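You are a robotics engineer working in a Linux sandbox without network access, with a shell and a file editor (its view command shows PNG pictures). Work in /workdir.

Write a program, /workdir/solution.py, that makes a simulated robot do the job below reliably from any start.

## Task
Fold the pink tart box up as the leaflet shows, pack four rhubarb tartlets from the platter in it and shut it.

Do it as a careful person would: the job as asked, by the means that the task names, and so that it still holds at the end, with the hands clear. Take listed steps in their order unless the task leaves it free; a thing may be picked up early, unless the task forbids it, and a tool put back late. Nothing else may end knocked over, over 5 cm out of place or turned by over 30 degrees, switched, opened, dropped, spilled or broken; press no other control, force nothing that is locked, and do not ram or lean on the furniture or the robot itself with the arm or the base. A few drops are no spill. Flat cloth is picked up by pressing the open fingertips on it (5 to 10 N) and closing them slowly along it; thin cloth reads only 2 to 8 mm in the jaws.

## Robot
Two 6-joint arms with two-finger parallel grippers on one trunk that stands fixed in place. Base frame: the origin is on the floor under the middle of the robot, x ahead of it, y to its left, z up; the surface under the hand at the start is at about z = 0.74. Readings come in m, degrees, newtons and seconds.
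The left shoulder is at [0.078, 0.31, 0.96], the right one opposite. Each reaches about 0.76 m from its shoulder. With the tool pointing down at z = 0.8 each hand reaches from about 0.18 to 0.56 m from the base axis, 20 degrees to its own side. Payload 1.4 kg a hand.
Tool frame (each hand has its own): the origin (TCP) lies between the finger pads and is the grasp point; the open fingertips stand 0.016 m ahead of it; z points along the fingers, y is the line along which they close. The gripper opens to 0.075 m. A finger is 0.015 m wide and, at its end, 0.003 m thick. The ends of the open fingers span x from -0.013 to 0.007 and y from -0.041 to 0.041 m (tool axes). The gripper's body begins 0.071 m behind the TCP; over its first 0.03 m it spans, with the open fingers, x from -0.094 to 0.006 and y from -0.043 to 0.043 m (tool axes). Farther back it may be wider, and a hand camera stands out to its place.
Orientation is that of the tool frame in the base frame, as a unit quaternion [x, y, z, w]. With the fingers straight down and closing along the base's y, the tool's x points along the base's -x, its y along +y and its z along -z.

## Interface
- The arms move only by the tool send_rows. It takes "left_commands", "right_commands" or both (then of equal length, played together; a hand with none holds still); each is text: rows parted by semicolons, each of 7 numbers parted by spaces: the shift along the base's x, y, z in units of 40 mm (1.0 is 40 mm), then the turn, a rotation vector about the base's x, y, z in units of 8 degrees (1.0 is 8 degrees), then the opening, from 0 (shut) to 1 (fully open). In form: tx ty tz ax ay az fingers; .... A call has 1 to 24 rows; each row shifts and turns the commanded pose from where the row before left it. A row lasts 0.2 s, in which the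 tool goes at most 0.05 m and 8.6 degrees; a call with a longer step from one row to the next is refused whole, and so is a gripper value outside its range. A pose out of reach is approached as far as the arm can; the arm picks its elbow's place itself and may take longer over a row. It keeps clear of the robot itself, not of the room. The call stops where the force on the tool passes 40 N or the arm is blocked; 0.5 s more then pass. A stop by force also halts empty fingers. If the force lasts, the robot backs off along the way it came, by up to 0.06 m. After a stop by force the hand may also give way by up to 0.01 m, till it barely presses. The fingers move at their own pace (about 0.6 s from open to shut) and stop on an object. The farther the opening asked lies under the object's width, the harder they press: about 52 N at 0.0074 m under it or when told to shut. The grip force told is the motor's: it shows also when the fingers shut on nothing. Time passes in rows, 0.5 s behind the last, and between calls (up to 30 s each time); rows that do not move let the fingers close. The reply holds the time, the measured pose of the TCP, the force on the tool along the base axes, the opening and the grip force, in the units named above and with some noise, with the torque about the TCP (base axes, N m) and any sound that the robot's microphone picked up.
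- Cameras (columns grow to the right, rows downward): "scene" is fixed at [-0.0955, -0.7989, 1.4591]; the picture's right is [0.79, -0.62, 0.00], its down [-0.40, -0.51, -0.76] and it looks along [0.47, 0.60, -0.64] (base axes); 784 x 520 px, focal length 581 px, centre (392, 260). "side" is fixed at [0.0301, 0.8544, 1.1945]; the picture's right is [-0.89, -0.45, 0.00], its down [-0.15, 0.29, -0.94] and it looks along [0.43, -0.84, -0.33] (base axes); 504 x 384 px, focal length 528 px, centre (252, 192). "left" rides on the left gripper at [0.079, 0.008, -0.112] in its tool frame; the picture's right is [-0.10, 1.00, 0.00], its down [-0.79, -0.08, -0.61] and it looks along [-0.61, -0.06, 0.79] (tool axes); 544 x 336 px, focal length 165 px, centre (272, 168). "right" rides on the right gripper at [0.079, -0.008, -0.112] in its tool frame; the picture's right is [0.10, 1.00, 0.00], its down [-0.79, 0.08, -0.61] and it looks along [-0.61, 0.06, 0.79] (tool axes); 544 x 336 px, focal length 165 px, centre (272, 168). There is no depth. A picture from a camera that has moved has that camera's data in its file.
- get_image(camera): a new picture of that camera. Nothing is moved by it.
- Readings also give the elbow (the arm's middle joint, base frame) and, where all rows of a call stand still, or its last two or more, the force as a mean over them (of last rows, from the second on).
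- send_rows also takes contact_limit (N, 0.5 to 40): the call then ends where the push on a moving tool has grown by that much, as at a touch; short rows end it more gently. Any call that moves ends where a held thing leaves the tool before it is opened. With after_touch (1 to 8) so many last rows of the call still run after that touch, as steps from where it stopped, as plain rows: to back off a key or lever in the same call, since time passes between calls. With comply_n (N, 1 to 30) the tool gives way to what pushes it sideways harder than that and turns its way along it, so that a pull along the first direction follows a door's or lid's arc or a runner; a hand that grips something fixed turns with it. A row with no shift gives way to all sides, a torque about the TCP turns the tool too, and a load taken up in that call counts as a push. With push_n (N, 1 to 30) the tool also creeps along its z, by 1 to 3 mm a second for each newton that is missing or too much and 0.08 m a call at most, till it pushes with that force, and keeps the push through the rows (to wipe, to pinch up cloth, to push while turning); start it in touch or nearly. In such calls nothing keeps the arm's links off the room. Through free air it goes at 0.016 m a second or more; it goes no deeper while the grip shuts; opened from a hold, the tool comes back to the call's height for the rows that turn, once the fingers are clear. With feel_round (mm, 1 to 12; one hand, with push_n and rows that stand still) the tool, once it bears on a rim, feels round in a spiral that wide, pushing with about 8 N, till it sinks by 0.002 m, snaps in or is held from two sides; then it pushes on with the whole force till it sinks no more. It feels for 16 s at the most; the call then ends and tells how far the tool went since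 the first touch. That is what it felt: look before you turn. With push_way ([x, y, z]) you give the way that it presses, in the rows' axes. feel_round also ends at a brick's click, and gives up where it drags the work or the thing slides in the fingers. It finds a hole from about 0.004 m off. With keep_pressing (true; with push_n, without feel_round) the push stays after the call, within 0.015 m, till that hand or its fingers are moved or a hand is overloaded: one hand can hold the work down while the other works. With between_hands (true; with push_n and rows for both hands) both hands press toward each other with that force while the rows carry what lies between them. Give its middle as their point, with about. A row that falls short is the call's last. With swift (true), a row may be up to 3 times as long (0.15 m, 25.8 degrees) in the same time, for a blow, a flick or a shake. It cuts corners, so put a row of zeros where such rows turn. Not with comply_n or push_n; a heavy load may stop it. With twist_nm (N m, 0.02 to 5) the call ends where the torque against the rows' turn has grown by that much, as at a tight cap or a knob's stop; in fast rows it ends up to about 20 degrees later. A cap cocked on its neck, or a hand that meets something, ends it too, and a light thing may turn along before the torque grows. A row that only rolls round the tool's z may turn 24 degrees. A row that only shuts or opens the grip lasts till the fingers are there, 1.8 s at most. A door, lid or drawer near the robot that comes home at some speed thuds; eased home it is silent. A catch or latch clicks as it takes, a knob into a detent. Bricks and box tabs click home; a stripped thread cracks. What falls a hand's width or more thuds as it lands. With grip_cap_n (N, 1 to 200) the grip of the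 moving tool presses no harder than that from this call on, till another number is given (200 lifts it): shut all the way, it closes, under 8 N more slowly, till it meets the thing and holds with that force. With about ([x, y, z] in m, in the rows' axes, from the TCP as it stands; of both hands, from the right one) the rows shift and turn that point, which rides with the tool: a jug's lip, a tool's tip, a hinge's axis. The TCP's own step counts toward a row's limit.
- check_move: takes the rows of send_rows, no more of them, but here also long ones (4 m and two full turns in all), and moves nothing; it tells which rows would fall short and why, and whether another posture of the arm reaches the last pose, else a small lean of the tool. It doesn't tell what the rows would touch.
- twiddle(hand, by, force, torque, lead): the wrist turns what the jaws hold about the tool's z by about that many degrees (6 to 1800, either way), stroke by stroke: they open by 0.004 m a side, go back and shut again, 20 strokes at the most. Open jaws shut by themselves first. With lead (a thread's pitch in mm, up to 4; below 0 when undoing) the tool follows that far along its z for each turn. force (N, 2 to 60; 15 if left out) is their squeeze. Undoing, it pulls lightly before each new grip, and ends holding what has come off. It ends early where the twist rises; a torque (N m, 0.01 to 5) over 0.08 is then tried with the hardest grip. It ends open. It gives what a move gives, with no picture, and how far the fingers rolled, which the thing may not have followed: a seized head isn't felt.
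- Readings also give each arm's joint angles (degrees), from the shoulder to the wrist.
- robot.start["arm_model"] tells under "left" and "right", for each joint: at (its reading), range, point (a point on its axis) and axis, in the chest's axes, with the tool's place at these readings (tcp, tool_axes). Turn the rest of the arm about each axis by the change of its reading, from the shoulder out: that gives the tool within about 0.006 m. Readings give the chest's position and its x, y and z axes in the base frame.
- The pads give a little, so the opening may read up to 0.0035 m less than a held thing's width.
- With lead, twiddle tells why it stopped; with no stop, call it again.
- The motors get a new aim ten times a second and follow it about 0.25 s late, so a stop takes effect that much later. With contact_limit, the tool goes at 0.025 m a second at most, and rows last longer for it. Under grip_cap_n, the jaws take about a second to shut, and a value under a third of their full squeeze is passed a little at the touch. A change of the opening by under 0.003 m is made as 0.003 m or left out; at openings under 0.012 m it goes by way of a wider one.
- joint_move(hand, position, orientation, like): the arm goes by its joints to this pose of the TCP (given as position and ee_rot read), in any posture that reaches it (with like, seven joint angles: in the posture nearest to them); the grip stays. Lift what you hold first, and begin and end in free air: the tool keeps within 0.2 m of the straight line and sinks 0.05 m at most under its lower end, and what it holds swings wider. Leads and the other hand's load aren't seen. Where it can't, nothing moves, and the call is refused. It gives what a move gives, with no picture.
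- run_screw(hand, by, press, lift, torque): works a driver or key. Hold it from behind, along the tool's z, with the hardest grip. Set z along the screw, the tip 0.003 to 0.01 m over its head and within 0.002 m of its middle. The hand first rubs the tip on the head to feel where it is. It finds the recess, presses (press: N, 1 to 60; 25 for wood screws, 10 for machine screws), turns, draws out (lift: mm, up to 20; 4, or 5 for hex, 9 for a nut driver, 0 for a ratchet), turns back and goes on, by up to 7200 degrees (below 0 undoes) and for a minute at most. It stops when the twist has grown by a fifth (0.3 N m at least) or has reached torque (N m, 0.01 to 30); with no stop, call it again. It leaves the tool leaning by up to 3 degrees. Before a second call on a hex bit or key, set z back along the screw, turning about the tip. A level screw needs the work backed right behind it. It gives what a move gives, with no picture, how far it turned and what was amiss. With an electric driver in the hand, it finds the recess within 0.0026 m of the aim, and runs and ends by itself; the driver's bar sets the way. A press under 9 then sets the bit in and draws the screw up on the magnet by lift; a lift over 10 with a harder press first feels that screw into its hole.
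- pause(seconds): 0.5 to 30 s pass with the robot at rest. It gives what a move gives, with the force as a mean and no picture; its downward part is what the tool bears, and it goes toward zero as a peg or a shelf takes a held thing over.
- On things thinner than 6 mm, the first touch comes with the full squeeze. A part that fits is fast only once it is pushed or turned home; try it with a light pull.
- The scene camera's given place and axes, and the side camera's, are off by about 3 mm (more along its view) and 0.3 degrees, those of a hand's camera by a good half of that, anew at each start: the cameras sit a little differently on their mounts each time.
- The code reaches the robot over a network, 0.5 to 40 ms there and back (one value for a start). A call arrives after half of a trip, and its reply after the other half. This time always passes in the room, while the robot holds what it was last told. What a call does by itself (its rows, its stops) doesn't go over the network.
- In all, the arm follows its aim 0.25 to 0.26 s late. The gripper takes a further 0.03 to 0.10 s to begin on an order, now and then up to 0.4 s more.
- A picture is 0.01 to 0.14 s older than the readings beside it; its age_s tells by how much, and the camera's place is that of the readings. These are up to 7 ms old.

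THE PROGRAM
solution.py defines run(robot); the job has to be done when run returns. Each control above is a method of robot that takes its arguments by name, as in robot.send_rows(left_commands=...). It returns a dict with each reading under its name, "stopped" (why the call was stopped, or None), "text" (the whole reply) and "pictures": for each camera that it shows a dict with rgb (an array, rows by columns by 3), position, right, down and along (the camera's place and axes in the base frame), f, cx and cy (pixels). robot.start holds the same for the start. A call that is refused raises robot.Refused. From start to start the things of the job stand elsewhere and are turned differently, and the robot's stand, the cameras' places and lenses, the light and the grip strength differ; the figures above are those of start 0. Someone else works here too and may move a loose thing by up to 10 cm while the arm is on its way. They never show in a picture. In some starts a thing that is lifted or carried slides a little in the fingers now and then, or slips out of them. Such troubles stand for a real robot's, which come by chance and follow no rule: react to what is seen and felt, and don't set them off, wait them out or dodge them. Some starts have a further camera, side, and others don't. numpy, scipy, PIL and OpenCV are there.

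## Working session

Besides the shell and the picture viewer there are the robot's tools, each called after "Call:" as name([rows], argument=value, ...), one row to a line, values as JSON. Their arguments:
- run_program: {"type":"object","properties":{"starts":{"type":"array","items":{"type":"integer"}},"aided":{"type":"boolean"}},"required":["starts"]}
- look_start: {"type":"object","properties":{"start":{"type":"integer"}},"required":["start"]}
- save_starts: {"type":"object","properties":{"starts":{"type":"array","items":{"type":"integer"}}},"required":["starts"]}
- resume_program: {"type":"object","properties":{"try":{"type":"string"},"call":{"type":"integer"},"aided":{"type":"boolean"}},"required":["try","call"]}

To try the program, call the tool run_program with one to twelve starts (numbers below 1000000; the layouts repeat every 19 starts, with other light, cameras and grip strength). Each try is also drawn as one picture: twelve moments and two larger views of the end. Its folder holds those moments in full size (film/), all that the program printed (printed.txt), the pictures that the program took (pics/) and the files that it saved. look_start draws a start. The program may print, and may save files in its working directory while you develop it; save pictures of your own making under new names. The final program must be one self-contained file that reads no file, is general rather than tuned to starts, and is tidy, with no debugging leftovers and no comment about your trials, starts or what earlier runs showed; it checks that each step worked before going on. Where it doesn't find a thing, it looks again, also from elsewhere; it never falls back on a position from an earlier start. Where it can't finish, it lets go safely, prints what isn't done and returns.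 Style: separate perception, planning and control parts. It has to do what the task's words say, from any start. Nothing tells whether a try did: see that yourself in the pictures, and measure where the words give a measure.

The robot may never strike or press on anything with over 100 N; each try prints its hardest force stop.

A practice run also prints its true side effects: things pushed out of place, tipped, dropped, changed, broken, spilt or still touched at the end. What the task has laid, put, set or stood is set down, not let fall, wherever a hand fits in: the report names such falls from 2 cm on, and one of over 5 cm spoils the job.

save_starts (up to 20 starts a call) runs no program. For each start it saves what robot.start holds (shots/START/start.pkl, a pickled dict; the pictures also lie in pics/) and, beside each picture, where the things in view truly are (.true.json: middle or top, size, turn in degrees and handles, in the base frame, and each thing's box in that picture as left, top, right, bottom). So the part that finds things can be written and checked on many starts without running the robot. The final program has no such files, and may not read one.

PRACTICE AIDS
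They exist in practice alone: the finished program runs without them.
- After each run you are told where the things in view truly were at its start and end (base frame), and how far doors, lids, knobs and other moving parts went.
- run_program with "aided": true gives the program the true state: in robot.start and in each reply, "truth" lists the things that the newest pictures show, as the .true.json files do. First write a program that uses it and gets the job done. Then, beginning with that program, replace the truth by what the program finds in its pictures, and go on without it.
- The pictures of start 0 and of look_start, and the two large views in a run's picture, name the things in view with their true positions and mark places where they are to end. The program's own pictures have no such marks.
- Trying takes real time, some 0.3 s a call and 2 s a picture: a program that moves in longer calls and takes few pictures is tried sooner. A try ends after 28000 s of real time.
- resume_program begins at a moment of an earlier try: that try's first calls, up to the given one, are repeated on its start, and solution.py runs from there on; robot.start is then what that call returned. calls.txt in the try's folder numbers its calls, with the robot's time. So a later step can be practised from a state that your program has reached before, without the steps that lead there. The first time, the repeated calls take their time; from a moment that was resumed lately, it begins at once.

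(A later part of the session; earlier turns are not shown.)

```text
truly, at the end (base frame, m): pink tart box middle [0.406, -0.05, 0.742], turned -173.0 degrees; rhubarb tartlet middle [0.386, 0.233, 0.76], turned -79.0 degrees; pink tart box inside top [0.406, -0.051, 0.743], turned -173.0 degrees; rhubarb tartlet middle [0.37, 0.319, 0.76], turned -42.0 degrees; rhubarb tartlet middle [0.294, 0.215, 0.76], turned -5.0 degrees; rhubarb tartlet middle [0.278, 0.302, 0.76], turned 32.0 degrees; pink tart box right lid wing middle [0.333, -0.292, 0.742], turned to 0.5 degrees (shut 90.0, open 0.0); platter middle [0.332, 0.267, 0.744], turned 101.0 degrees; pink tart box lid flap middle [0.447, -0.382, 0.742], turned to 0.3 degrees (shut 90.0, open 0.0); pink tart box lid middle [0.434, -0.276, 0.742], turned to -0.0 degrees (shut 90.0, open 0.0); pink tart box right back ear middle [0.349, -0.145, 0.774], turned to 91.7 degrees (shut 90.0, open 0.0); pink tart box back wall middle [0.42, -0.166, 0.742], turned to 0.0 degrees (shut 90.0, open 0.0); pink tart box inner wall middle [0.386, 0.109, 0.766], turned to 43.6 degrees (shut 90.0, open 0.0); pink tart box left lid wing middle [0.535, -0.267, 0.742], turned to 0.2 degrees (shut 90.0, open 0.0); pink tart box right front ear middle [0.297, 0.055, 0.765], turned to -0.0 degrees (shut 90.0, open 0.0); pink tart box left back ear middle [0.488, -0.128, 0.776], turned to 90.6 degrees (shut 90.0, open 0.0)
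truly, parts that move: pink tart box right front ear turns from 90 (shut) to 0 (open) degrees: -0 at the start, -0.1 to 0.2 on the way, -0 at the end; pink tart box front wall turns from 90 (shut) to 0 (open) degrees: -0 at the start, -2.4 to 2.1 on the way, 0.7 at the end; pink tart box wall top turns from 90 (shut) to 0 (open) degrees: -0 at the start, -0 to 36.2 on the way, 16.6 at the end; pink tart box inner wall turns from 90 (shut) to 0 (open) degrees: 0 at the start, -0.3 to 77.9 on the way, 43.6 at the end; pink tart box right side turns from 90 (shut) to 0 (open) degrees: 0 at the start, 0 to 132.6 on the way, 71 at the end; pink tart box left front ear turns from 90 (shut) to 0 (open) degrees: -0 at the start, -1.2 to 1.6 on the way, 1.1 at the end; pink tart box left side turns from 90 (shut) to 0 (open) degrees: 0 at the start, 0 to 132.7 on the way, 64.2 at the end; pink tart box right back ear turns from 90 (shut) to 0 (open) degrees: 0 at the start, -0.6 to 158.5 on the way, 91.7 at the end
folding the far panel: the push was stopped
folding the far panel: the jaws are empty
folding the far front ear: the box has been moved
folding the far front ear: the jaws are empty
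folding the far front ear: the box has been moved
folding the far front ear: the jaws are empty
folding the far front ear: the jaws are empty
folding the far front ear: the jaws are empty
folding the far front ear: the jaws are empty
folding the far front ear: the jaws are empty
UNFINISHED folding the far front ear

start 37: the program ran to its end; ended at 1024 s after 519 calls; force stops 0; side effects: none; picture: runs/091_start37/film.png
truly, at the start (base frame, m): pink tart box middle [0.425, -0.121, 0.741], turned 173.0 degrees; rhubarb tartlet middle [0.453, 0.21, 0.76], turned 46.0 degrees; pink tart box inside top [0.425, -0.123, 0.743], turned 173.0 degrees; rhubarb tartlet middle [0.376, 0.252, 0.76], turned 83.0 degrees; rhubarb tartlet middle [0.421, 0.334, 0.76], turned 9.0 degrees; rhubarb tartlet middle [0.498, 0.293, 0.76], turned -28.0 degrees; pink tart box right front ear middle [0.329, 0.009, 0.741], turned to -0.0 degrees (shut 90.0, open 0.0); pink tart box right side middle [0.314, -0.108, 0.741], turned to 0.0 degrees (shut 90.0, open 0.0); platter middle [0.437, 0.272, 0.744], turned 152.0 degrees; pink tart box front wall middle [0.439, -0.005, 0.741], turned to -0.0 degrees (shut 90.0, open 0.0); pink tart box wall top middle [0.443, 0.023, 0.741], turned to -0.0 degrees (shut 90.0, open 0.0); pink tart box right back ear middle [0.3, -0.223, 0.741], turned to 0.0 degrees (shut 90.0, open 0.0); pink tart box inner wall middle [0.446, 0.05, 0.741], turned to 0.0 degrees (shut 90.0, open 0.0); pink tart box back wall middle [0.411, -0.237, 0.741], turned to -0.0 degrees (shut 90.0, open 0.0); pink tart box left front ear middle [0.55, -0.018, 0.741], turned to -0.0 degrees (shut 90.0, open 0.0); pink tart box left side middle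 [0.536, -0.135, 0.741], turned to 0.0 degrees (shut 90.0, open 0.0)
truly, at the end (base frame, m): pink tart box middle [0.391, -0.138, 0.741], turned -165.0 degrees; pink tart box inside top [0.392, -0.139, 0.743], turned -165.0 degrees; pink tart box right back ear middle [0.357, -0.237, 0.767], turned to 91.3 degrees (shut 90.0, open 0.0); pink tart box back wall middle [0.415, -0.227, 0.767], turned to 88.9 degrees (shut 90.0, open 0.0); platter middle [0.437, 0.272, 0.744], turned 152.0 degrees; pink tart box right lid wing middle [0.312, -0.162, 0.769], turned to 87.9 degrees (shut 90.0, open 0.0); pink tart box right side middle [0.307, -0.16, 0.767], turned to 89.5 degrees (shut 90.0, open 0.0); pink tart box lid middle [0.393, -0.144, 0.789], turned to 93.1 degrees (shut 90.0, open 0.0); pink tart box left lid wing middle [0.472, -0.12, 0.769], turned to 87.9 degrees (shut 90.0, open 0.0); pink tart box wall top middle [0.369, -0.052, 0.792], turned to 87.1 degrees (shut 90.0, open 0.0); pink tart box left side middle [0.475, -0.116, 0.767], turned to 89.5 degrees (shut 90.0, open 0.0); pink tart box lid flap middle [0.371, -0.06, 0.765], turned to 86.9 degrees (shut 90.0, open 0.0); pink tart box inner wall middle [0.37, -0.056, 0.767], turned to 92.1 degrees (shut 90.0, open 0.0); pink tart box front wall middle [0.368, -0.049, 0.767], turned to 89.4 degrees (shut 90.0, open 0.0); gift crate middle [0.545, 0.67, 0.76], turned -90.0 degrees
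truly, parts that move: pink tart box right front ear turns from 90 (shut) to 0 (open) degrees: -0 at the start, -0.1 to 156.8 on the way, 89.6 at the end; pink tart box right side turns from 90 (shut) to 0 (open) degrees: 0 at the start, 0 to 133.7 on the way, 89.5 at the end; pink tart box front wall turns from 90 (shut) to 0 (open) degrees: -0 at the start, -1.9 to 90.7 on the way, 89.4 at the end; pink tart box wall top turns from 90 (shut) to 0 (open) degrees: -0 at the start, -1.2 to 87.5 on the way, 87.1 at the end; pink tart box right back ear turns from 90 (shut) to 0 (open) degrees: 0 at the start, -0.1 to 158.1 on the way, 91.3 at the end; pink tart box inner wall turns from 90 (shut) to 0 (open) degrees: 0 at the start, -0.3 to 139.5 on the way, 92.1 at the end; pink tart box back wall turns from 90 (shut) to 0 (open) degrees: -0 at the start, -1.8 to 90.5 on the way, 88.9 at the end; pink tart box left front ear turns from 90 (shut) to 0 (open) degrees: -0 at the start, -1.1 to 157.7 on the way, 89.6 at the end
DONE shut

start 38: the program ran to its end; ended at 1033 s after 531 calls; force stops 1, the hardest at 45 N; side effects: none; picture: runs/091_start38/film.png
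truly, at the start (base frame, m): pink tart box middle [0.414, -0.271, 0.741], turned 175.0 degrees; rhubarb tartlet middle [0.417, 0.175, 0.76], turned -40.0 degrees; pink tart box inside top [0.414, -0.273, 0.743], turned 175.0 degrees; rhubarb tartlet middle [0.463, 0.093, 0.76], turned -114.0 degrees; rhubarb tartlet middle [0.386, 0.05, 0.76], turned -151.0 degrees; rhubarb tartlet middle [0.34, 0.132, 0.76], turned -77.0 degrees; pink tart box right front ear middle [0.313, -0.144, 0.741], turned to -0.0 degrees (shut 90.0, open 0.0); pink tart box right side middle [0.303, -0.261, 0.741], turned to 0.0 degrees (shut 90.0, open 0.0); pink tart box front wall middle [0.424, -0.155, 0.741], turned to -0.0 degrees (shut 90.0, open 0.0); pink tart box wall top middle [0.427, -0.126, 0.741], turned to -0.0 degrees (shut 90.0, open 0.0); pink tart box inner wall middle [0.429, -0.098, 0.741], turned to 0.0 degrees (shut 90.0, open 0.0); pink tart box right back ear middle [0.293, -0.377, 0.741], turned to 0.0 degrees (shut 90.0, open 0.0); pink tart box back wall middle [0.404, -0.387, 0.741], turned to -0.0 degrees (shut 90.0, open 0.0); pink tart box left front ear middle [0.535, -0.164, 0.741], turned to -0.0 degrees (shut 90.0, open 0.0); pink tart box left side middle [0.525, -0.281, 0.741], turned to 0.0 degrees (shut 90.0, open 0.0); gift crate middle [0.495, 0.47, 0.76], turned -90.0 degrees
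truly, at the end (base frame, m): pink tart box middle [0.375, -0.186, 0.741], turned -166.0 degrees; pink tart box inside top [0.375, -0.187, 0.743], turned -166.0 degrees; pink tart box right back ear middle [0.339, -0.285, 0.767], turned to 90.1 degrees (shut 90.0, open 0.0); pink tart box back wall middle [0.397, -0.275, 0.767], turned to 87.9 degrees (shut 90.0, open 0.0); pink tart box right lid wing middle [0.295, -0.21, 0.769], turned to 87.9 degrees (shut 90.0, open 0.0); pink tart box right side middle [0.291, -0.207, 0.767], turned to 89.6 degrees (shut 90.0, open 0.0); pink tart box lid middle [0.376, -0.192, 0.788], turned to 94.2 degrees (shut 90.0, open 0.0); gift crate middle [0.495, 0.47, 0.76], turned -90.0 degrees; pink tart box wall top middle [0.353, -0.1, 0.792], turned to 86.9 degrees (shut 90.0, open 0.0); pink tart box left side middle [0.459, -0.165, 0.767], turned to 89.6 degrees (shut 90.0, open 0.0); pink tart box lid flap middle [0.355, -0.108, 0.764], turned to 85.6 degrees (shut 90.0, open 0.0); pink tart box inner wall middle [0.354, -0.104, 0.767], turned to 92.3 degrees (shut 90.0, open 0.0); pink tart box front wall middle [0.352, -0.097, 0.767], turned to 89.4 degrees (shut 90.0, open 0.0); platter middle [0.402, 0.112, 0.744], turned 29.0 degrees
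truly, parts that move: pink tart box right front ear turns from 90 (shut) to 0 (open) degrees: -0 at the start, -1.2 to 155.4 on the way, 89.6 at the end; pink tart box right side turns from 90 (shut) to 0 (open) degrees: 0 at the start, 0 to 132.8 on the way, 89.6 at the end; pink tart box front wall turns from 90 (shut) to 0 (open) degrees: -0 at the start, -1.6 to 90.7 on the way, 89.4 at the end; pink tart box wall top turns from 90 (shut) to 0 (open) degrees: -0 at the start, -0.1 to 87.9 on the way, 86.9 at the end; pink tart box inner wall turns from 90 (shut) to 0 (open) degrees: 0 at the start, -0.1 to 137.5 on the way, 92.3 at the end; pink tart box right back ear turns from 90 (shut) to 0 (open) degrees: 0 at the start, 0 to 157.9 on the way, 90.1 at the end; pink tart box back wall turns from 90 (shut) to 0 (open) degrees: -0 at the start, -1.9 to 90.5 on the way, 87.9 at the end; pink tart box left front ear turns from 90 (shut) to 0 (open) degrees: -0 at the start, -0.2 to 157.3 on the way, 89.6 at the end
DONE shut

start 41: the program ran to its end; ended at 1502 s after 824 calls; force stops 1, the hardest at 64 N; side effects: none; picture: runs/091_start41/film.png
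truly, at the start (base frame, m): pink tart box middle [0.438, -0.09, 0.741], turned 162.0 degrees; rhubarb tartlet middle [0.54, 0.21, 0.76], turned 65.0 degrees; pink tart box inside top [0.438, -0.092, 0.743], turned 162.0 degrees; rhubarb tartlet middle [0.668, 0.212, 0.76], turned -46.0 degrees; rhubarb tartlet middle [0.6, 0.147, 0.76], turned 28.0 degrees; rhubarb tartlet middle [0.608, 0.275, 0.76], turned -9.0 degrees; pink tart box right side middle [0.332, -0.056, 0.741], turned to -0.0 degrees (shut 90.0, open 0.0); pink tart box right back ear middle [0.297, -0.167, 0.741], turned to 0.0 degrees (shut 90.0, open 0.0); pink tart box right front ear middle [0.368, 0.056, 0.741], turned to -0.0 degrees (shut 90.0, open 0.0); pink tart box back wall middle [0.403, -0.201, 0.741], turned to -0.0 degrees (shut 90.0, open 0.0); pink tart box front wall middle [0.474, 0.021, 0.741], turned to -0.0 degrees (shut 90.0, open 0.0); pink tart box wall top middle [0.483, 0.048, 0.741], turned to -0.0 degrees (shut 90.0, open 0.0); pink tart box right lid wing middle [0.271, -0.28, 0.741], turned to 0.0 degrees (shut 90.0, open 0.0); pink tart box inner wall middle [0.491, 0.075, 0.741], turned to -0.0 degrees (shut 90.0, open 0.0); pink tart box lid middle [0.369, -0.308, 0.741], turned to -0.0 degrees (shut 90.0, open 0.0); platter middle [0.604, 0.211, 0.744], turned 134.0 degrees
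truly, at the end (base frame, m): pink tart box middle [0.365, -0.162, 0.741], turned -170.0 degrees; pink tart box inside top [0.366, -0.164, 0.743], turned -170.0 degrees; pink tart box right back ear middle [0.322, -0.259, 0.767], turned to 89.4 degrees (shut 90.0, open 0.0); pink tart box back wall middle [0.381, -0.253, 0.767], turned to 87.6 degrees (shut 90.0, open 0.0); pink tart box right lid wing middle [0.285, -0.18, 0.769], turned to 87.9 degrees (shut 90.0, open 0.0); pink tart box right side middle [0.28, -0.177, 0.767], turned to 89.6 degrees (shut 90.0, open 0.0); pink tart box lid middle [0.366, -0.169, 0.788], turned to 94.6 degrees (shut 90.0, open 0.0); pink tart box left side middle [0.451, -0.147, 0.767], turned to 89.6 degrees (shut 90.0, open 0.0); pink tart box wall top middle [0.35, -0.075, 0.792], turned to 83.5 degrees (shut 90.0, open 0.0); pink tart box lid flap middle [0.352, -0.083, 0.764], turned to 85.2 degrees (shut 90.0, open 0.0); pink tart box inner wall middle [0.351, -0.079, 0.768], turned to 95.6 degrees (shut 90.0, open 0.0); pink tart box front wall middle [0.35, -0.072, 0.767], turned to 89.5 degrees (shut 90.0, open 0.0); platter middle [0.604, 0.211, 0.744], turned 134.0 degrees
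truly, parts that move: pink tart box right side turns from 90 (shut) to 0 (open) degrees: -0 at the start, -0 to 134.4 on the way, 89.6 at the end; pink tart box right back ear turns from 90 (shut) to 0 (open) degrees: 0 at the start, -0.2 to 157.7 on the way, 89.4 at the end; pink tart box right front ear turns from 90 (shut) to 0 (open) degrees: -0 at the start, -0.4 to 101.8 on the way, 89.6 at the end; pink tart box back wall turns from 90 (shut) to 0 (open) degrees: -0 at the start, -3.1 to 90.5 on the way, 87.6 at the end; pink tart box front wall turns from 90 (shut) to 0 (open) degrees: -0 at the start, -2.5 to 90.8 on the way, 89.5 at the end; pink tart box wall top turns from 90 (shut) to 0 (open) degrees: -0 at the start, -0 to 86.7 on the way, 83.5 at the end; pink tart box right lid wing turns from 90 (shut) to 0 (open) degrees: 0 at the start, 0 to 148.9 on the way, 87.9 at the end; pink tart box inner wall turns from 90 (shut) to 0 (open) degrees: -0 at the start, -0.2 to 135.3 on the way, 95.6 at the end
locking the front wall: the tabs have not clicked
locking the front wall: the tabs have not clicked
locking the front wall: the tabs have not clicked
locking the front wall: the inner wall has not gone down
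folding the far wing panel: the jaws are empty
DONE shut

start 45: the program ran to its end; ended at 1130 s after 601 calls; force stops 0; side effects: none; picture: runs/091_start45/film.png
truly, at the start (base frame, m): pink tart box middle [0.492, -0.125, 0.741], turned -160.0 degrees; rhubarb tartlet middle [0.46, 0.275, 0.76], turned -1.0 degrees; pink tart box inside top [0.492, -0.127, 0.743], turned -160.0 degrees; rhubarb tartlet middle [0.529, 0.22, 0.76], turned -38.0 degrees; rhubarb tartlet middle [0.471, 0.147, 0.76], turned 36.0 degrees; rhubarb tartlet middle [0.402, 0.201, 0.76], turned 73.0 degrees; pink tart box right front ear middle [0.347, -0.053, 0.741], turned to -0.0 degrees (shut 90.0, open 0.0); pink tart box right side middle [0.387, -0.163, 0.741], turned to 0.0 degrees (shut 90.0, open 0.0); platter middle [0.466, 0.211, 0.744], turned 142.0 degrees; pink tart box front wall middle [0.452, -0.015, 0.741], turned to -0.0 degrees (shut 90.0, open 0.0); pink tart box wall top middle [0.442, 0.011, 0.741], turned to -0.0 degrees (shut 90.0, open 0.0); pink tart box inner wall middle [0.433, 0.038, 0.741], turned to -0.0 degrees (shut 90.0, open 0.0); pink tart box right back ear middle [0.427, -0.272, 0.741], turned to 0.0 degrees (shut 90.0, open 0.0); pink tart box left front ear middle [0.557, 0.023, 0.741], turned to -0.0 degrees (shut 90.0, open 0.0); pink tart box back wall middle [0.532, -0.235, 0.741], turned to -0.0 degrees (shut 90.0, open 0.0); pink tart box left side middle [0.597, -0.087, 0.741], turned to 0.0 degrees (shut 90.0, open 0.0)
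truly, at the end (base frame, m): pink tart box middle [0.425, -0.112, 0.741], turned -166.0 degrees; pink tart box inside top [0.425, -0.114, 0.743], turned -166.0 degrees; pink tart box right back ear middle [0.388, -0.212, 0.767], turned to 89.8 degrees (shut 90.0, open 0.0); pink tart box back wall middle [0.447, -0.202, 0.767], turned to 87.6 degrees (shut 90.0, open 0.0); pink tart box right lid wing middle [0.346, -0.135, 0.769], turned to 90.3 degrees (shut 90.0, open 0.0); pink tart box right side middle [0.34, -0.132, 0.767], turned to 89.5 degrees (shut 90.0, open 0.0); platter middle [0.466, 0.211, 0.744], turned 142.0 degrees; pink tart box lid middle [0.426, -0.119, 0.789], turned to 94.2 degrees (shut 90.0, open 0.0); pink tart box left lid wing middle [0.506, -0.097, 0.769], turned to 89.1 degrees (shut 90.0, open 0.0); pink tart box wall top middle [0.404, -0.026, 0.792], turned to 83.9 degrees (shut 90.0, open 0.0); pink tart box left side middle [0.509, -0.091, 0.767], turned to 89.5 degrees (shut 90.0, open 0.0); pink tart box lid flap middle [0.406, -0.034, 0.766], turned to 85.6 degrees (shut 90.0, open 0.0); pink tart box inner wall middle [0.405, -0.03, 0.768], turned to 95.2 degrees (shut 90.0, open 0.0); gift crate middle [0.595, 0.62, 0.76], turned -90.0 degrees
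truly, parts that move: pink tart box right front ear turns from 90 (shut) to 0 (open) degrees: -0 at the start, -0.4 to 158.3 on the way, 89.9 at the end; pink tart box right side turns from 90 (shut) to 0 (open) degrees: 0 at the start, 0 to 133 on the way, 89.5 at the end; pink tart box front wall turns from 90 (shut) to 0 (open) degrees: -0 at the start, -1.6 to 90.7 on the way, 89.5 at the end; pink tart box wall top turns from 90 (shut) to 0 (open) degrees: -0 at the start, -1.2 to 84.7 on the way, 83.9 at the end; pink tart box inner wall turns from 90 (shut) to 0 (open) degrees: -0 at the start, -0.2 to 138.4 on the way, 95.2 at the end; pink tart box right back ear turns from 90 (shut) to 0 (open) degrees: 0 at the start, 0 to 158.2 on the way, 89.8 at the end; pink tart box left front ear turns from 90 (shut) to 0 (open) degrees: -0 at the start, -0 to 157.3 on the way, 89.6 at the end; pink tart box back wall turns from 90 (shut) to 0 (open) degrees: -0 at the start, -1.9 to 90.5 on the way, 87.6 at the end
folding the near panel: the jaws are empty
folding the inner panel: the jaws are empty
DONE shut

start 55: the program ran to its end; ended at 1081 s after 574 calls; force stops 0; side effects: none; picture: runs/091_start55/film.png
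truly, at the start (base frame, m): pink tart box middle [0.358, -0.273, 0.741], turned 168.0 degrees; rhubarb tartlet middle [0.445, 0.079, 0.76], turned 148.0 degrees; pink tart box inside top [0.357, -0.275, 0.743], turned 168.0 degrees; rhubarb tartlet middle [0.33, 0.021, 0.76], turned 111.0 degrees; rhubarb tartlet middle [0.355, 0.105, 0.76], turned 74.0 degrees; rhubarb tartlet middle [0.42, -0.006, 0.76], turned -175.0 degrees; pink tart box front wall middle [0.381, -0.159, 0.741], turned to -0.0 degrees (shut 90.0, open 0.0); pink tart box right side middle [0.248, -0.251, 0.741], turned to 0.0 degrees (shut 90.0, open 0.0); pink tart box right front ear middle [0.272, -0.136, 0.741], turned to -0.0 degrees (shut 90.0, open 0.0); pink tart box wall top middle [0.387, -0.131, 0.741], turned to -0.0 degrees (shut 90.0, open 0.0); pink tart box inner wall middle [0.393, -0.104, 0.741], turned to 0.0 degrees (shut 90.0, open 0.0); pink tart box left side middle [0.467, -0.296, 0.741], turned to 0.0 degrees (shut 90.0, open 0.0); pink tart box left front ear middle [0.491, -0.181, 0.741], turned to -0.0 degrees (shut 90.0, open 0.0); pink tart box back wall middle [0.334, -0.388, 0.741], turned to -0.0 degrees (shut 90.0, open 0.0); pink tart box right back ear middle [0.225, -0.364, 0.741], turned to 0.0 degrees (shut 90.0, open 0.0); pink tart box left back ear middle [0.443, -0.41, 0.741], turned to 0.0 degrees (shut 90.0, open 0.0)
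truly, at the end (base frame, m): pink tart box middle [0.401, -0.192, 0.741], turned -156.0 degrees; pink tart box inside top [0.402, -0.194, 0.743], turned -156.0 degrees; pink tart box right lid wing middle [0.327, -0.23, 0.769], turned to 87.9 degrees (shut 90.0, open 0.0); pink tart box right side middle [0.322, -0.227, 0.767], turned to 89.6 degrees (shut 90.0, open 0.0); pink tart box back wall middle [0.439, -0.277, 0.767], turned to 87.6 degrees (shut 90.0, open 0.0); pink tart box lid middle [0.404, -0.199, 0.789], turned to 94.3 degrees (shut 90.0, open 0.0); pink tart box left back ear middle [0.491, -0.25, 0.767], turned to 89.6 degrees (shut 90.0, open 0.0); pink tart box wall top middle [0.366, -0.111, 0.792], turned to 86.5 degrees (shut 90.0, open 0.0); gift crate middle [0.545, 0.47, 0.76], turned -90.0 degrees; pink tart box lid flap middle [0.369, -0.119, 0.765], turned to 85.5 degrees (shut 90.0, open 0.0); pink tart box inner wall middle [0.367, -0.115, 0.767], turned to 92.7 degrees (shut 90.0, open 0.0); pink tart box front wall middle [0.364, -0.108, 0.767], turned to 89.4 degrees (shut 90.0, open 0.0); pink tart box left lid wing middle [0.478, -0.163, 0.769], turned to 90.3 degrees (shut 90.0, open 0.0); pink tart box left side middle [0.481, -0.157, 0.767], turned to 89.6 degrees (shut 90.0, open 0.0); platter middle [0.387, 0.05, 0.744], turned -106.0 degrees
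truly, parts that move: pink tart box front wall turns from 90 (shut) to 0 (open) degrees: -0 at the start, -1 to 90.6 on the way, 89.4 at the end; pink tart box right side turns from 90 (shut) to 0 (open) degrees: 0 at the start, 0 to 130.6 on the way, 89.6 at the end; pink tart box right front ear turns from 90 (shut) to 0 (open) degrees: -0 at the start, -1.1 to 156.8 on the way, 89.6 at the end; pink tart box wall top turns from 90 (shut) to 0 (open) degrees: -0 at the start, -1 to 86.7 on the way, 86.5 at the end; pink tart box inner wall turns from 90 (shut) to 0 (open) degrees: 0 at the start, 0 to 135 on the way, 92.7 at the end; pink tart box left side turns from 90 (shut) to 0 (open) degrees: 0 at the start, 0 to 131.3 on the way, 89.6 at the end; pink tart box left front ear turns from 90 (shut) to 0 (open) degrees: -0 at the start, -0 to 157.6 on the way, 89.6 at the end; pink tart box back wall turns from 90 (shut) to 0 (open) degrees: -0 at the start, -1.8 to 90.5 on the way, 87.6 at the end
folding the far panel: the jaws are empty
folding the near panel: the jaws are empty
DONE shut

start 50: the program ran to its end; ended at 1147 s after 611 calls; force stops 0; side effects: none; picture: runs/091_start50/film.png
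truly, at the start (base frame, m): pink tart box middle [0.481, -0.307, 0.741], turned 173.0 degrees; rhubarb tartlet middle [0.453, 0.078, 0.76], turned -16.0 degrees; pink tart box inside top [0.481, -0.308, 0.743], turned 173.0 degrees; rhubarb tartlet middle [0.342, 0.013, 0.76], turned 95.0 degrees; rhubarb tartlet middle [0.368, 0.103, 0.76], turned 21.0 degrees; rhubarb tartlet middle [0.426, -0.012, 0.76], turned 58.0 degrees; pink tart box right side middle [0.37, -0.293, 0.741], turned to 0.0 degrees (shut 90.0, open 0.0); platter middle [0.397, 0.046, 0.744], turned 164.0 degrees; pink tart box right front ear middle [0.384, -0.177, 0.741], turned to -0.0 degrees (shut 90.0, open 0.0); pink tart box right back ear middle [0.356, -0.409, 0.741], turned to 0.0 degrees (shut 90.0, open 0.0); pink tart box front wall middle [0.495, -0.191, 0.741], turned to -0.0 degrees (shut 90.0, open 0.0); pink tart box wall top middle [0.498, -0.163, 0.741], turned to -0.0 degrees (shut 90.0, open 0.0); pink tart box back wall middle [0.467, -0.423, 0.741], turned to -0.0 degrees (shut 90.0, open 0.0); pink tart box inner wall middle [0.502, -0.135, 0.741], turned to 0.0 degrees (shut 90.0, open 0.0); pink tart box left side middle [0.592, -0.32, 0.741], turned to 0.0 degrees (shut 90.0, open 0.0); pink tart box right lid wing middle [0.352, -0.524, 0.741], turned to 0.0 degrees (shut 90.0, open 0.0)
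truly, at the end (base frame, m): pink tart box middle [0.33, -0.209, 0.741], turned -170.0 degrees; pink tart box inside top [0.33, -0.211, 0.743], turned -170.0 degrees; pink tart box right back ear middle [0.287, -0.306, 0.767], turned to 89.7 degrees (shut 90.0, open 0.0); pink tart box back wall middle [0.346, -0.3, 0.767], turned to 87.6 degrees (shut 90.0, open 0.0); pink tart box lid middle [0.331, -0.216, 0.788], turned to 94.6 degrees (shut 90.0, open 0.0); pink tart box right lid wing middle [0.25, -0.227, 0.769], turned to 89.1 degrees (shut 90.0, open 0.0); pink tart box right side middle [0.245, -0.224, 0.767], turned to 89.6 degrees (shut 90.0, open 0.0); pink tart box left lid wing middle [0.412, -0.199, 0.769], turned to 87.9 degrees (shut 90.0, open 0.0); pink tart box left side middle [0.415, -0.194, 0.767], turned to 89.6 degrees (shut 90.0, open 0.0); pink tart box wall top middle [0.315, -0.122, 0.792], turned to 86.4 degrees (shut 90.0, open 0.0); pink tart box lid flap middle [0.316, -0.13, 0.764], turned to 85.2 degrees (shut 90.0, open 0.0); pink tart box inner wall middle [0.316, -0.125, 0.767], turned to 92.8 degrees (shut 90.0, open 0.0); pink tart box front wall middle [0.315, -0.118, 0.767], turned to 89.4 degrees (shut 90.0, open 0.0); gift crate middle [0.595, 0.47, 0.76], turned -90.0 degrees; platter middle [0.397, 0.046, 0.744], turned 164.0 degrees
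truly, parts that move: pink tart box right side turns from 90 (shut) to 0 (open) degrees: 0 at the start, 0 to 133.1 on the way, 89.6 at the end; pink tart box right front ear turns from 90 (shut) to 0 (open) degrees: -0 at the start, -1 to 158.2 on the way, 89.6 at the end; pink tart box right back ear turns from 90 (shut) to 0 (open) degrees: 0 at the start, -0.3 to 157.6 on the way, 89.7 at the end; pink tart box front wall turns from 90 (shut) to 0 (open) degrees: -0 at the start, -3.4 to 90.7 on the way, 89.4 at the end; pink tart box wall top turns from 90 (shut) to 0 (open) degrees: -0 at the start, -1 to 87.9 on the way, 86.4 at the end; pink tart box back wall turns from 90 (shut) to 0 (open) degrees: -0 at the start, -1.6 to 90.5 on the way, 87.6 at the end; pink tart box inner wall turns from 90 (shut) to 0 (open) degrees: 0 at the start, 0 to 135.3 on the way, 92.8 at the end; pink tart box left side turns from 90 (shut) to 0 (open) degrees: 0 at the start, 0 to 130.4 on the way, 89.6 at the end
folding the far panel: the jaws are empty
folding the inner panel: the jaws are empty
folding the flap panel: the jaws are empty
DONE shut
```

```bash
cd /workdir && cp -r src src_091 && ls runs | tail -14 && wc -l src/*.py && ls runs/091_start32
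```

```text
090_start31
090_start36
091_start30
091_start32
091_start33
091_start34
091_start35
091_start37
091_start38
091_start41
091_start45
091_start48
091_start50
091_start55
    89 src/a_geometry.py
   133 src/b_arm.py
   101 src/c_box.py
    74 src/d_vision.py
   112 src/d_vision2.py
   184 src/d_vision3.py
    70 src/d_vision4.py
    68 src/d_vision5.py
   111 src/d_vision6.py
   298 src/e_plan.py
   348 src/e_plan2.py
   238 src/f_control.py
   237 src/g_moves.py
   210 src/h_folds.py
   256 src/i_job.py
  2529 total
calls.txt
film
film.png
fold_ears.ck
fold_sides.ck
p0003_left.pk
p0004_right.pk
p0005_scene.pk
p0006_side.pk
p0008_right.pk
p0011_right.pk
p0016_left.pk
p0019_left.pk
p0021_left.pk
p0022_right.pk
p0024_right.pk
p0035_left.pk
p0036_right.pk
p0037_scene.pk
p0038_side.pk
p0042_left.pk
p0043_right.pk
p0044_scene.pk
p0045_side.pk
p0049_right.pk
p0060_right.pk
p0061_scene.pk
p0062_side.pk
p0064_right.pk
p0073_right.pk
p0074_scene.pk
p0075_side.pk
p0077_right.pk
p0089_right.pk
p0090_scene.pk
p0091_side.pk
p0093_right.pk
p0102_right.pk
p0103_scene.pk
p0104_side.pk
p0107_left.pk
p0120_left.pk
p0121_scene.pk
p0122_side.pk
p0124_left.pk
p0134_left.pk
p0135_scene.pk
p0136_side.pk
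p0139_right.pk
p0144_left.pk
p0145_right.pk
p0146_scene.pk
p0147_side.pk
p0149_left.pk
p0150_right.pk
p0151_scene.pk
p0152_side.pk
p0154_right.pk
p0159_right.pk
p0160_scene.pk
p0161_side.pk
p0163_left.pk
p0169_right.pk
p0177_right.pk
p0178_scene.pk
p0179_side.pk
p0181_right.pk
p0189_right.pk
p0190_scene.pk
p0191_side.pk
p0194_right.pk
p0199_left.pk
p0207_left.pk
p0208_scene.pk
p0209_side.pk
p0213_left.pk
p0218_left.pk
p0219_scene.pk
p0220_side.pk
p0223_right.pk
p0228_left.pk
p0236_left.pk
p0237_scene.pk
p0238_side.pk
p0243_right.pk
p0252_left.pk
p0262_left.pk
p0263_scene.pk
p0264_side.pk
p0271_left.pk
p0272_scene.pk
p0273_side.pk
p0278_left.pk
p0283_right.pk
p0295_left.pk
p0296_right.pk
p0297_scene.pk
p0298_side.pk
p0301_left.pk
p0302_right.pk
p0303_scene.pk
p0304_side.pk
p0306_left.pk
p0311_right.pk
p0323_left.pk
p0324_right.pk
p0325_scene.pk
p0326_side.pk
p0329_left.pk
p0330_right.pk
p0331_scene.pk
p0332_side.pk
p0334_left.pk
p0339_right.pk
p0351_left.pk
p0352_right.pk
p0353_scene.pk
p0354_side.pk
p0358_left.pk
p0359_right.pk
p0360_scene.pk
p0361_side.pk
p0365_left.pk
p0370_right.pk
p0382_left.pk
p0383_right.pk
p0384_scene.pk
p0385_side.pk
p0389_left.pk
p0390_right.pk
p0391_scene.pk
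p0392_side.pk
p0396_left.pk
p0401_right.pk
p0413_left.pk
p0414_right.pk
p0415_scene.pk
p0416_side.pk
p0420_left.pk
p0421_right.pk
p0422_scene.pk
p0423_side.pk
p0427_left.pk
p0432_right.pk
p0444_left.pk
p0445_right.pk
p0446_scene.pk
p0447_side.pk
p0451_left.pk
p0452_right.pk
p0453_scene.pk
p0454_side.pk
p0458_left.pk
p0463_right.pk
p0475_left.pk
p0476_right.pk
p0477_scene.pk
p0478_side.pk
p0482_left.pk
p0483_right.pk
p0484_scene.pk
p0485_side.pk
p0489_left.pk
p0494_right.pk
p0506_left.pk
p0507_right.pk
p0508_scene.pk
p0509_side.pk
p0513_left.pk
p0514_right.pk
p0515_scene.pk
p0516_side.pk
pics
printed.txt
solution.py
survey.ck
trace.txt
```

```bash
cd /workdir && cat src/g_moves.py
```

```text
SET_TIME = 3.5  # seconds that a crease takes to set


class Moves:
    """Free travel, and the small motions that the steps are made of."""

    def __init__(self, rig, eyes, planner):
        self.rig, self.eyes, self.planner, self.tracker = rig, eyes, planner, rig.tracker
        self.stroke = None

    def travel(self, hand, tool, opening=None):
        other = self.rig.other(hand)
        if hand.adrift:
            self.rig.anchor(hand)
        end, margin = hand.arm.solve(tool)
        if margin < -2:
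            raise Stuck(f"the {hand.side} hand does not reach")
        width = max(hand.width, opening or 0)
        stops = self.planner.route(hand.side, hand.goal, end, width, self.planner.standing(other))
        path = [q for a, b in zip([hand.goal, *stops], stops) for q in joint_path(hand.arm, a, b)]
        if not self.rig.follow(hand, path, opening):
            raise Stuck(f"the {hand.side} arm was stopped")

    def park(self, hand):
        outward = np.sign(hand.model.points[0, 1]) * 25
        spot = hand.model.points[0] + 0.24 * heading(outward) + 0.06 * Z
        if length(hand.pose[:3, 3] - spot) > 0.03:
            self.travel(hand, pose(turn_deg(Z, outward) @ DOWN, spot))

    def reach(self, stroke, opening=FULL_OPEN):
        """Bring a hand to the first pose of its stroke, with the other arm out of the way."""
        hand = self.rig.hands[stroke.side]
        other = self.rig.other(hand)
        balls = other.arm.balls(other.q, other.width)
        if not other.holding and gap(balls, self.planner.sweep(stroke, self.tracker.box)[0]) < 0.08:
            self.park(other)
        self.travel(hand, self.tracker.box @ stroke.tools[0], opening)
        return hand

    def begin(self, stroke, opening=FULL_OPEN):
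        """Reach for a stroke, and see from there that the box is still where it was."""
        self.stroke = stroke
        hand, before = self.reach(stroke, opening), self.tracker["place"]
        self.eyes.look(hand.side)
        if length((self.tracker["place"] - before) * (1, 1, 0.15)) > 0.02:
            raise Stuck("the box has been moved")
        return hand

    def see(self, hand, expected):
        """See whether the creases that a hand has worked on have come to rest as expected."""
        self.tracker.expect_creases(expected, 6)
        self.eyes.look(hand.side, *self.eyes.fixed)

    def lookouts(self, spot, sides=SIDES):
        """The strokes from which a hand can look at a spot on the table, best first."""
        box = self.tracker.box
        step = lookout_step(self.tracker.angles, apply(inverse(box), (*spot[:2], TABLE)), sides)
        return self.planner.ranked(step.strokes, box, spare=0.5)

    def overlook(self, spot, choice=0):
        """Bring a hand to one of the places from which it sees a spot. Returns its camera's name."""
        strokes = self.lookouts(spot)
        if not strokes:
            raise Stuck("no hand gets a view")
        stroke = strokes[7 * choice % len(strokes)]
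        self.park(self.rig.other(self.rig.hands[stroke.side]))
        return self.reach(stroke).side

    def press(self, hand, tool, force, sideways=0, tolerance=0.0025):
        """Set the fingertips down at a pose and lean on them."""
        rig = self.rig
        rig.glide(hand, shifted(tool, 0.008 * Z), step=0.015)
        rig.settle(hand, shifted(tool, 0.007 * Z), tolerance)
        rig.glide(hand, shifted(tool, -0.003 * Z), step=0.006, grip_cap_n=200)
        if not rig.glide(hand, [hand.pose] * 3, push=[-0.45 * force * Z, -0.8 * force * Z, sideways - force * Z]):
            raise Stuck("the push was stopped")

    def let_off(self, hand):
        """Ease a push before lifting, so that the hand does not spring."""
        here, hand.holding = hand.pose, None
        self.rig.glide(hand, here, push=-3 * Z, rest=1)
        self.rig.glide(hand, [shifted(here, 0.006 * Z), shifted(here, 0.075 * Z)], step=0.02)

    def let_go(self, hand, opening=GAPE):
        """Open the jaws and draw the fingers back, toward the shoulder where the reach ends."""
        hand.holding, here = None, hand.target
        inward = unit((hand.model.points[0] - here[:3, 3]) * (1, 1, 0))
        ends = np.array([shifted(backed(here, 0.07), shift * inward) for shift in np.arange(0, 0.05, 0.005)])
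        self.rig.glide(hand, [here, here, ends[np.minimum(hand.arm.solve(ends)[1], 0).argmax()]], opening, step=0.02)

    def seize(self, hand, *tools):
        """Take a panel by its faces."""
        self.rig.glide(hand, tools, step=0.015)
        if apply(inverse(tools[-1]) @ hand.pose, TIPS)[2] < TIP - 0.009:
            raise Stuck("a finger has landed on the card")
        self.rig.grip(hand, 0.0, grip_cap_n=200)
        self.check_grip(hand)

    def check_grip(self, hand):
        """Jaws that have crept shut hold weakly; they grip in full when shut from a little open."""
        if hand.squeeze < 20:
            self.rig.send(hand, [hand.aim] * 4, [0.01, 0.01, 0, 0])
        if hand.width < 0.0008:
            raise Stuck("the jaws are empty")

    def carried(self, hand, grip):
        """The box has gone along with a hand that had the pose `grip` in the box frame."""
        rotation = hand.pose[:3, :3] @ grip[:3, :3].T
        rotation = turn(Z * np.arctan2(rotation[1, 0] - rotation[0, 1], rotation[0, 0] + rotation[1, 1]))
        self.box_at(pose(rotation, apply(hand.pose, TIPS) - rotation @ apply(grip, TIPS)))

    def box_at(self, box):
        self.tracker.expect_box([*box[:2, 3], np.arctan2(box[1, 0], box[0, 0])], 0.005)

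    def clasp(self, hand, stroke, rest, degrees, force):
        """Shut the jaws on a slanting panel, which stands it up. Returns their way."""
        rig, panel, box = self.rig, stroke.panel, self.tracker.box
        bite = min(BITE, panel.depth * np.sin(np.radians(rest)) - CARD)
        first = box @ clasp_pose(stroke, rest, bite)[0]
        rig.glide(hand, [shifted(hand.target, 0.008 * Z), shifted(first, 0.008 * Z), first], FULL_OPEN,
                  np.outer([0, 0, bite < BITE], -3 * Z), degrees=8)
        slants = np.linspace(1 / np.tan(np.radians(rest)), 1 / np.tan(np.radians(degrees)), 7)
        way = [clasp_pose(stroke, np.degrees(np.arctan2(1, slant)), bite) for slant in slants]
        tools, widths = map(np.array, zip(*way))
        rig.glide(hand, box @ tools, np.where(widths > 0.011, widths - 0.004, 0), -force * Z,
                  step=0.02, rest=1, grip_cap_n=200)
        self.check_grip(hand)
        self.carried(hand, tools[-1])
        return tools, widths

    def move_box(self, goal):
        """Slide the box toward a pose by one of its side walls."""
        planner, box, angles = self.planner, self.tracker.box, self.tracker.angles
        way = np.array(line(box, goal, 0.02, 6))
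        strokes = [s for name in ("near", "far") if angles[name] >= RAISED for s in hold_strokes(name, 86)]
        strokes = planner.ranked(clear_of_card(strokes, angles), box)
        reaches = [(np.minimum.accumulate(planner.rate(s, way)) > 0).sum() for s in strokes]
        if not any(reaches):
            raise Stuck("no hand can slide the box")
        stroke, goal = strokes[np.argmax(reaches)], way[max(reaches) - 1]
        self.park(self.rig.other(self.rig.hands[stroke.side]))
        if angles[stroke.name] < 70:
            hand = self.begin(stroke)
            self.clasp(hand, stroke, angles[stroke.name], 90, 2)
        else:
            hand = self.begin(stroke, GAPE)
            self.seize(hand, self.tracker.box @ face_pose(stroke, (angles[stroke.name] + 88) / 2))
        grip = inverse(self.tracker.box) @ hand.pose
        self.rig.glide(hand, [box @ grip for box in line(self.tracker.box, goal, 0.015, 4)], push=-2 * Z, step=0.04)
        self.carried(hand, grip)
        self.let_go(hand)
        self.see(hand, {stroke.name: max(angles[stroke.name], rest_angle(84))})

    def hold(self, stroke):
        """Steady the box by one of its panels, or by standing on it."""
        if stroke.kind == "straddle":
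            return self.square_up(stroke)
        hand = self.begin(stroke, stroke.width[0])
        tool = self.tracker.box @ stroke.tools[1]
        if stroke.kind == "pin":
            self.press(hand, tool, stroke.push[1], tolerance=0.005)
        elif stroke.kind == "stop":
            self.rig.glide(hand, self.tracker.box @ stroke.tools[1:], rest=1)
        else:
            now, due = (on_face(a, 0.8 * stroke.panel.depth)[0] for a in (
                slope_of(stroke.name, self.tracker.angles), stroke.degrees))
            above, down = (self.tracker.box @ shifted(t, (now - due) * stroke.panel.outward) for t in stroke.tools)
            self.seize(hand, above, down)
            self.rig.glide(hand, tool, push=-2.5 * Z)
        hand.holding = stroke
        return hand

    def square_up(self, stroke):
        """One hand holds a side wall upright till the other stands on both back ears."""
        rig, planner, tracker = self.rig, self.planner, self.tracker
        grips = [s for wall in ("near", "far") for s in hold_strokes(wall, 91, (0.065, 0.04)) if s.side != stroke.side]
        grips = planner.ranked(clear_of_card(grips, tracker.angles), tracker.box, planner.sweep(stroke, tracker.box))
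        if not grips:
            raise Stuck("no hand reaches a side wall")
        helper = self.hold(grips[0])
        tracker.expect_crease(grips[0].name, 90, 2)
        hand = self.begin(stroke)
        box, angles, loose = tracker.box, tracker.angles, "near" if grips[0].name == "far" else "far"
        tools = [box @ shifted(stroke.tools[1], ear_seat(loose, a, angles) - ear_seat(loose, 92, angles))
                 for a in np.linspace(angles[loose], 92, 4)]
        rig.glide(hand, shifted(tools[0], 0.008 * Z), step=0.015)
        rig.settle(hand, shifted(tools[0], 0.007 * Z), 0.0025)
        rig.glide(hand, tools, push=-2 * Z, step=0.005, rest=1)
        rig.glide(hand, [hand.pose] * 2, push=np.outer((0.5, 1), -stroke.push[1] * Z))
        if hand.pose[2, 3] < tools[-1][2, 3] - 0.012:
            raise Stuck("the fingertips have missed the back ears")
        hand.holding = stroke
        tracker.expect_creases({"near": 91, "far": 91}, 2)
        self.let_go(helper)
        return hand

    def release(self):
        for hand in self.rig.hands.values():
            if hand.holding and hand.holding.push.any():
                self.let_off(hand)
            elif hand.holding:
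                stroke, hand.holding = hand.holding, None
                away = hand.target @ inverse(stroke.tools[-1]) @ stroke.tools[0]
                self.rig.glide(hand, [hand.target] * 2 + [away], stroke.width[0], step=0.02)

    def withdraw(self):
        """Stop pushing, let go and back both hands out of the box, the working hand first."""
        rig, to_box, frames = self.rig, inverse(self.tracker.box), panel_frames(self.tracker.angles)
        for hand in sorted(rig.hands.values(), key=lambda hand: bool(hand.holding)):
            tips = apply(to_box @ hand.pose, TIPS)
            if hand.holding or min(tips[2] - WALL, box_distance(tips, frames)) < 0.02:
                rig.follow(hand, [hand.q] * 2)
                self.let_go(hand, max(hand.width + 0.008, GAPE))
        for hand in rig.hands.values():
            if hand.adrift:
                rig.anchor(hand)

    def prepare(self, step, later=()):
        """Get the box to where a step can be done and have it steadied. Returns the stroke."""
        planner, tracker = self.planner, self.tracker
        for hand in self.rig.hands.values():
            if hand.holding and any(map(hand.holding.is_like, step.holders or [])):
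                strokes = [s for s in step.strokes if s.side != hand.side]
                for stroke in planner.ranked(strokes, tracker.box, planner.standing(hand)):
                    return stroke
        self.release()
        for moves in range(4):
            choice = planner.choose(step, tracker.box, 0.1)
            if choice and (moves or not planner.teeters()):
                if choice[1]:
                    self.hold(choice[1])
                return choice[0]
            later = list(later)
            self.move_box(planner.best_place([step, *later]))
        raise Stuck("the hands do not reach")
```

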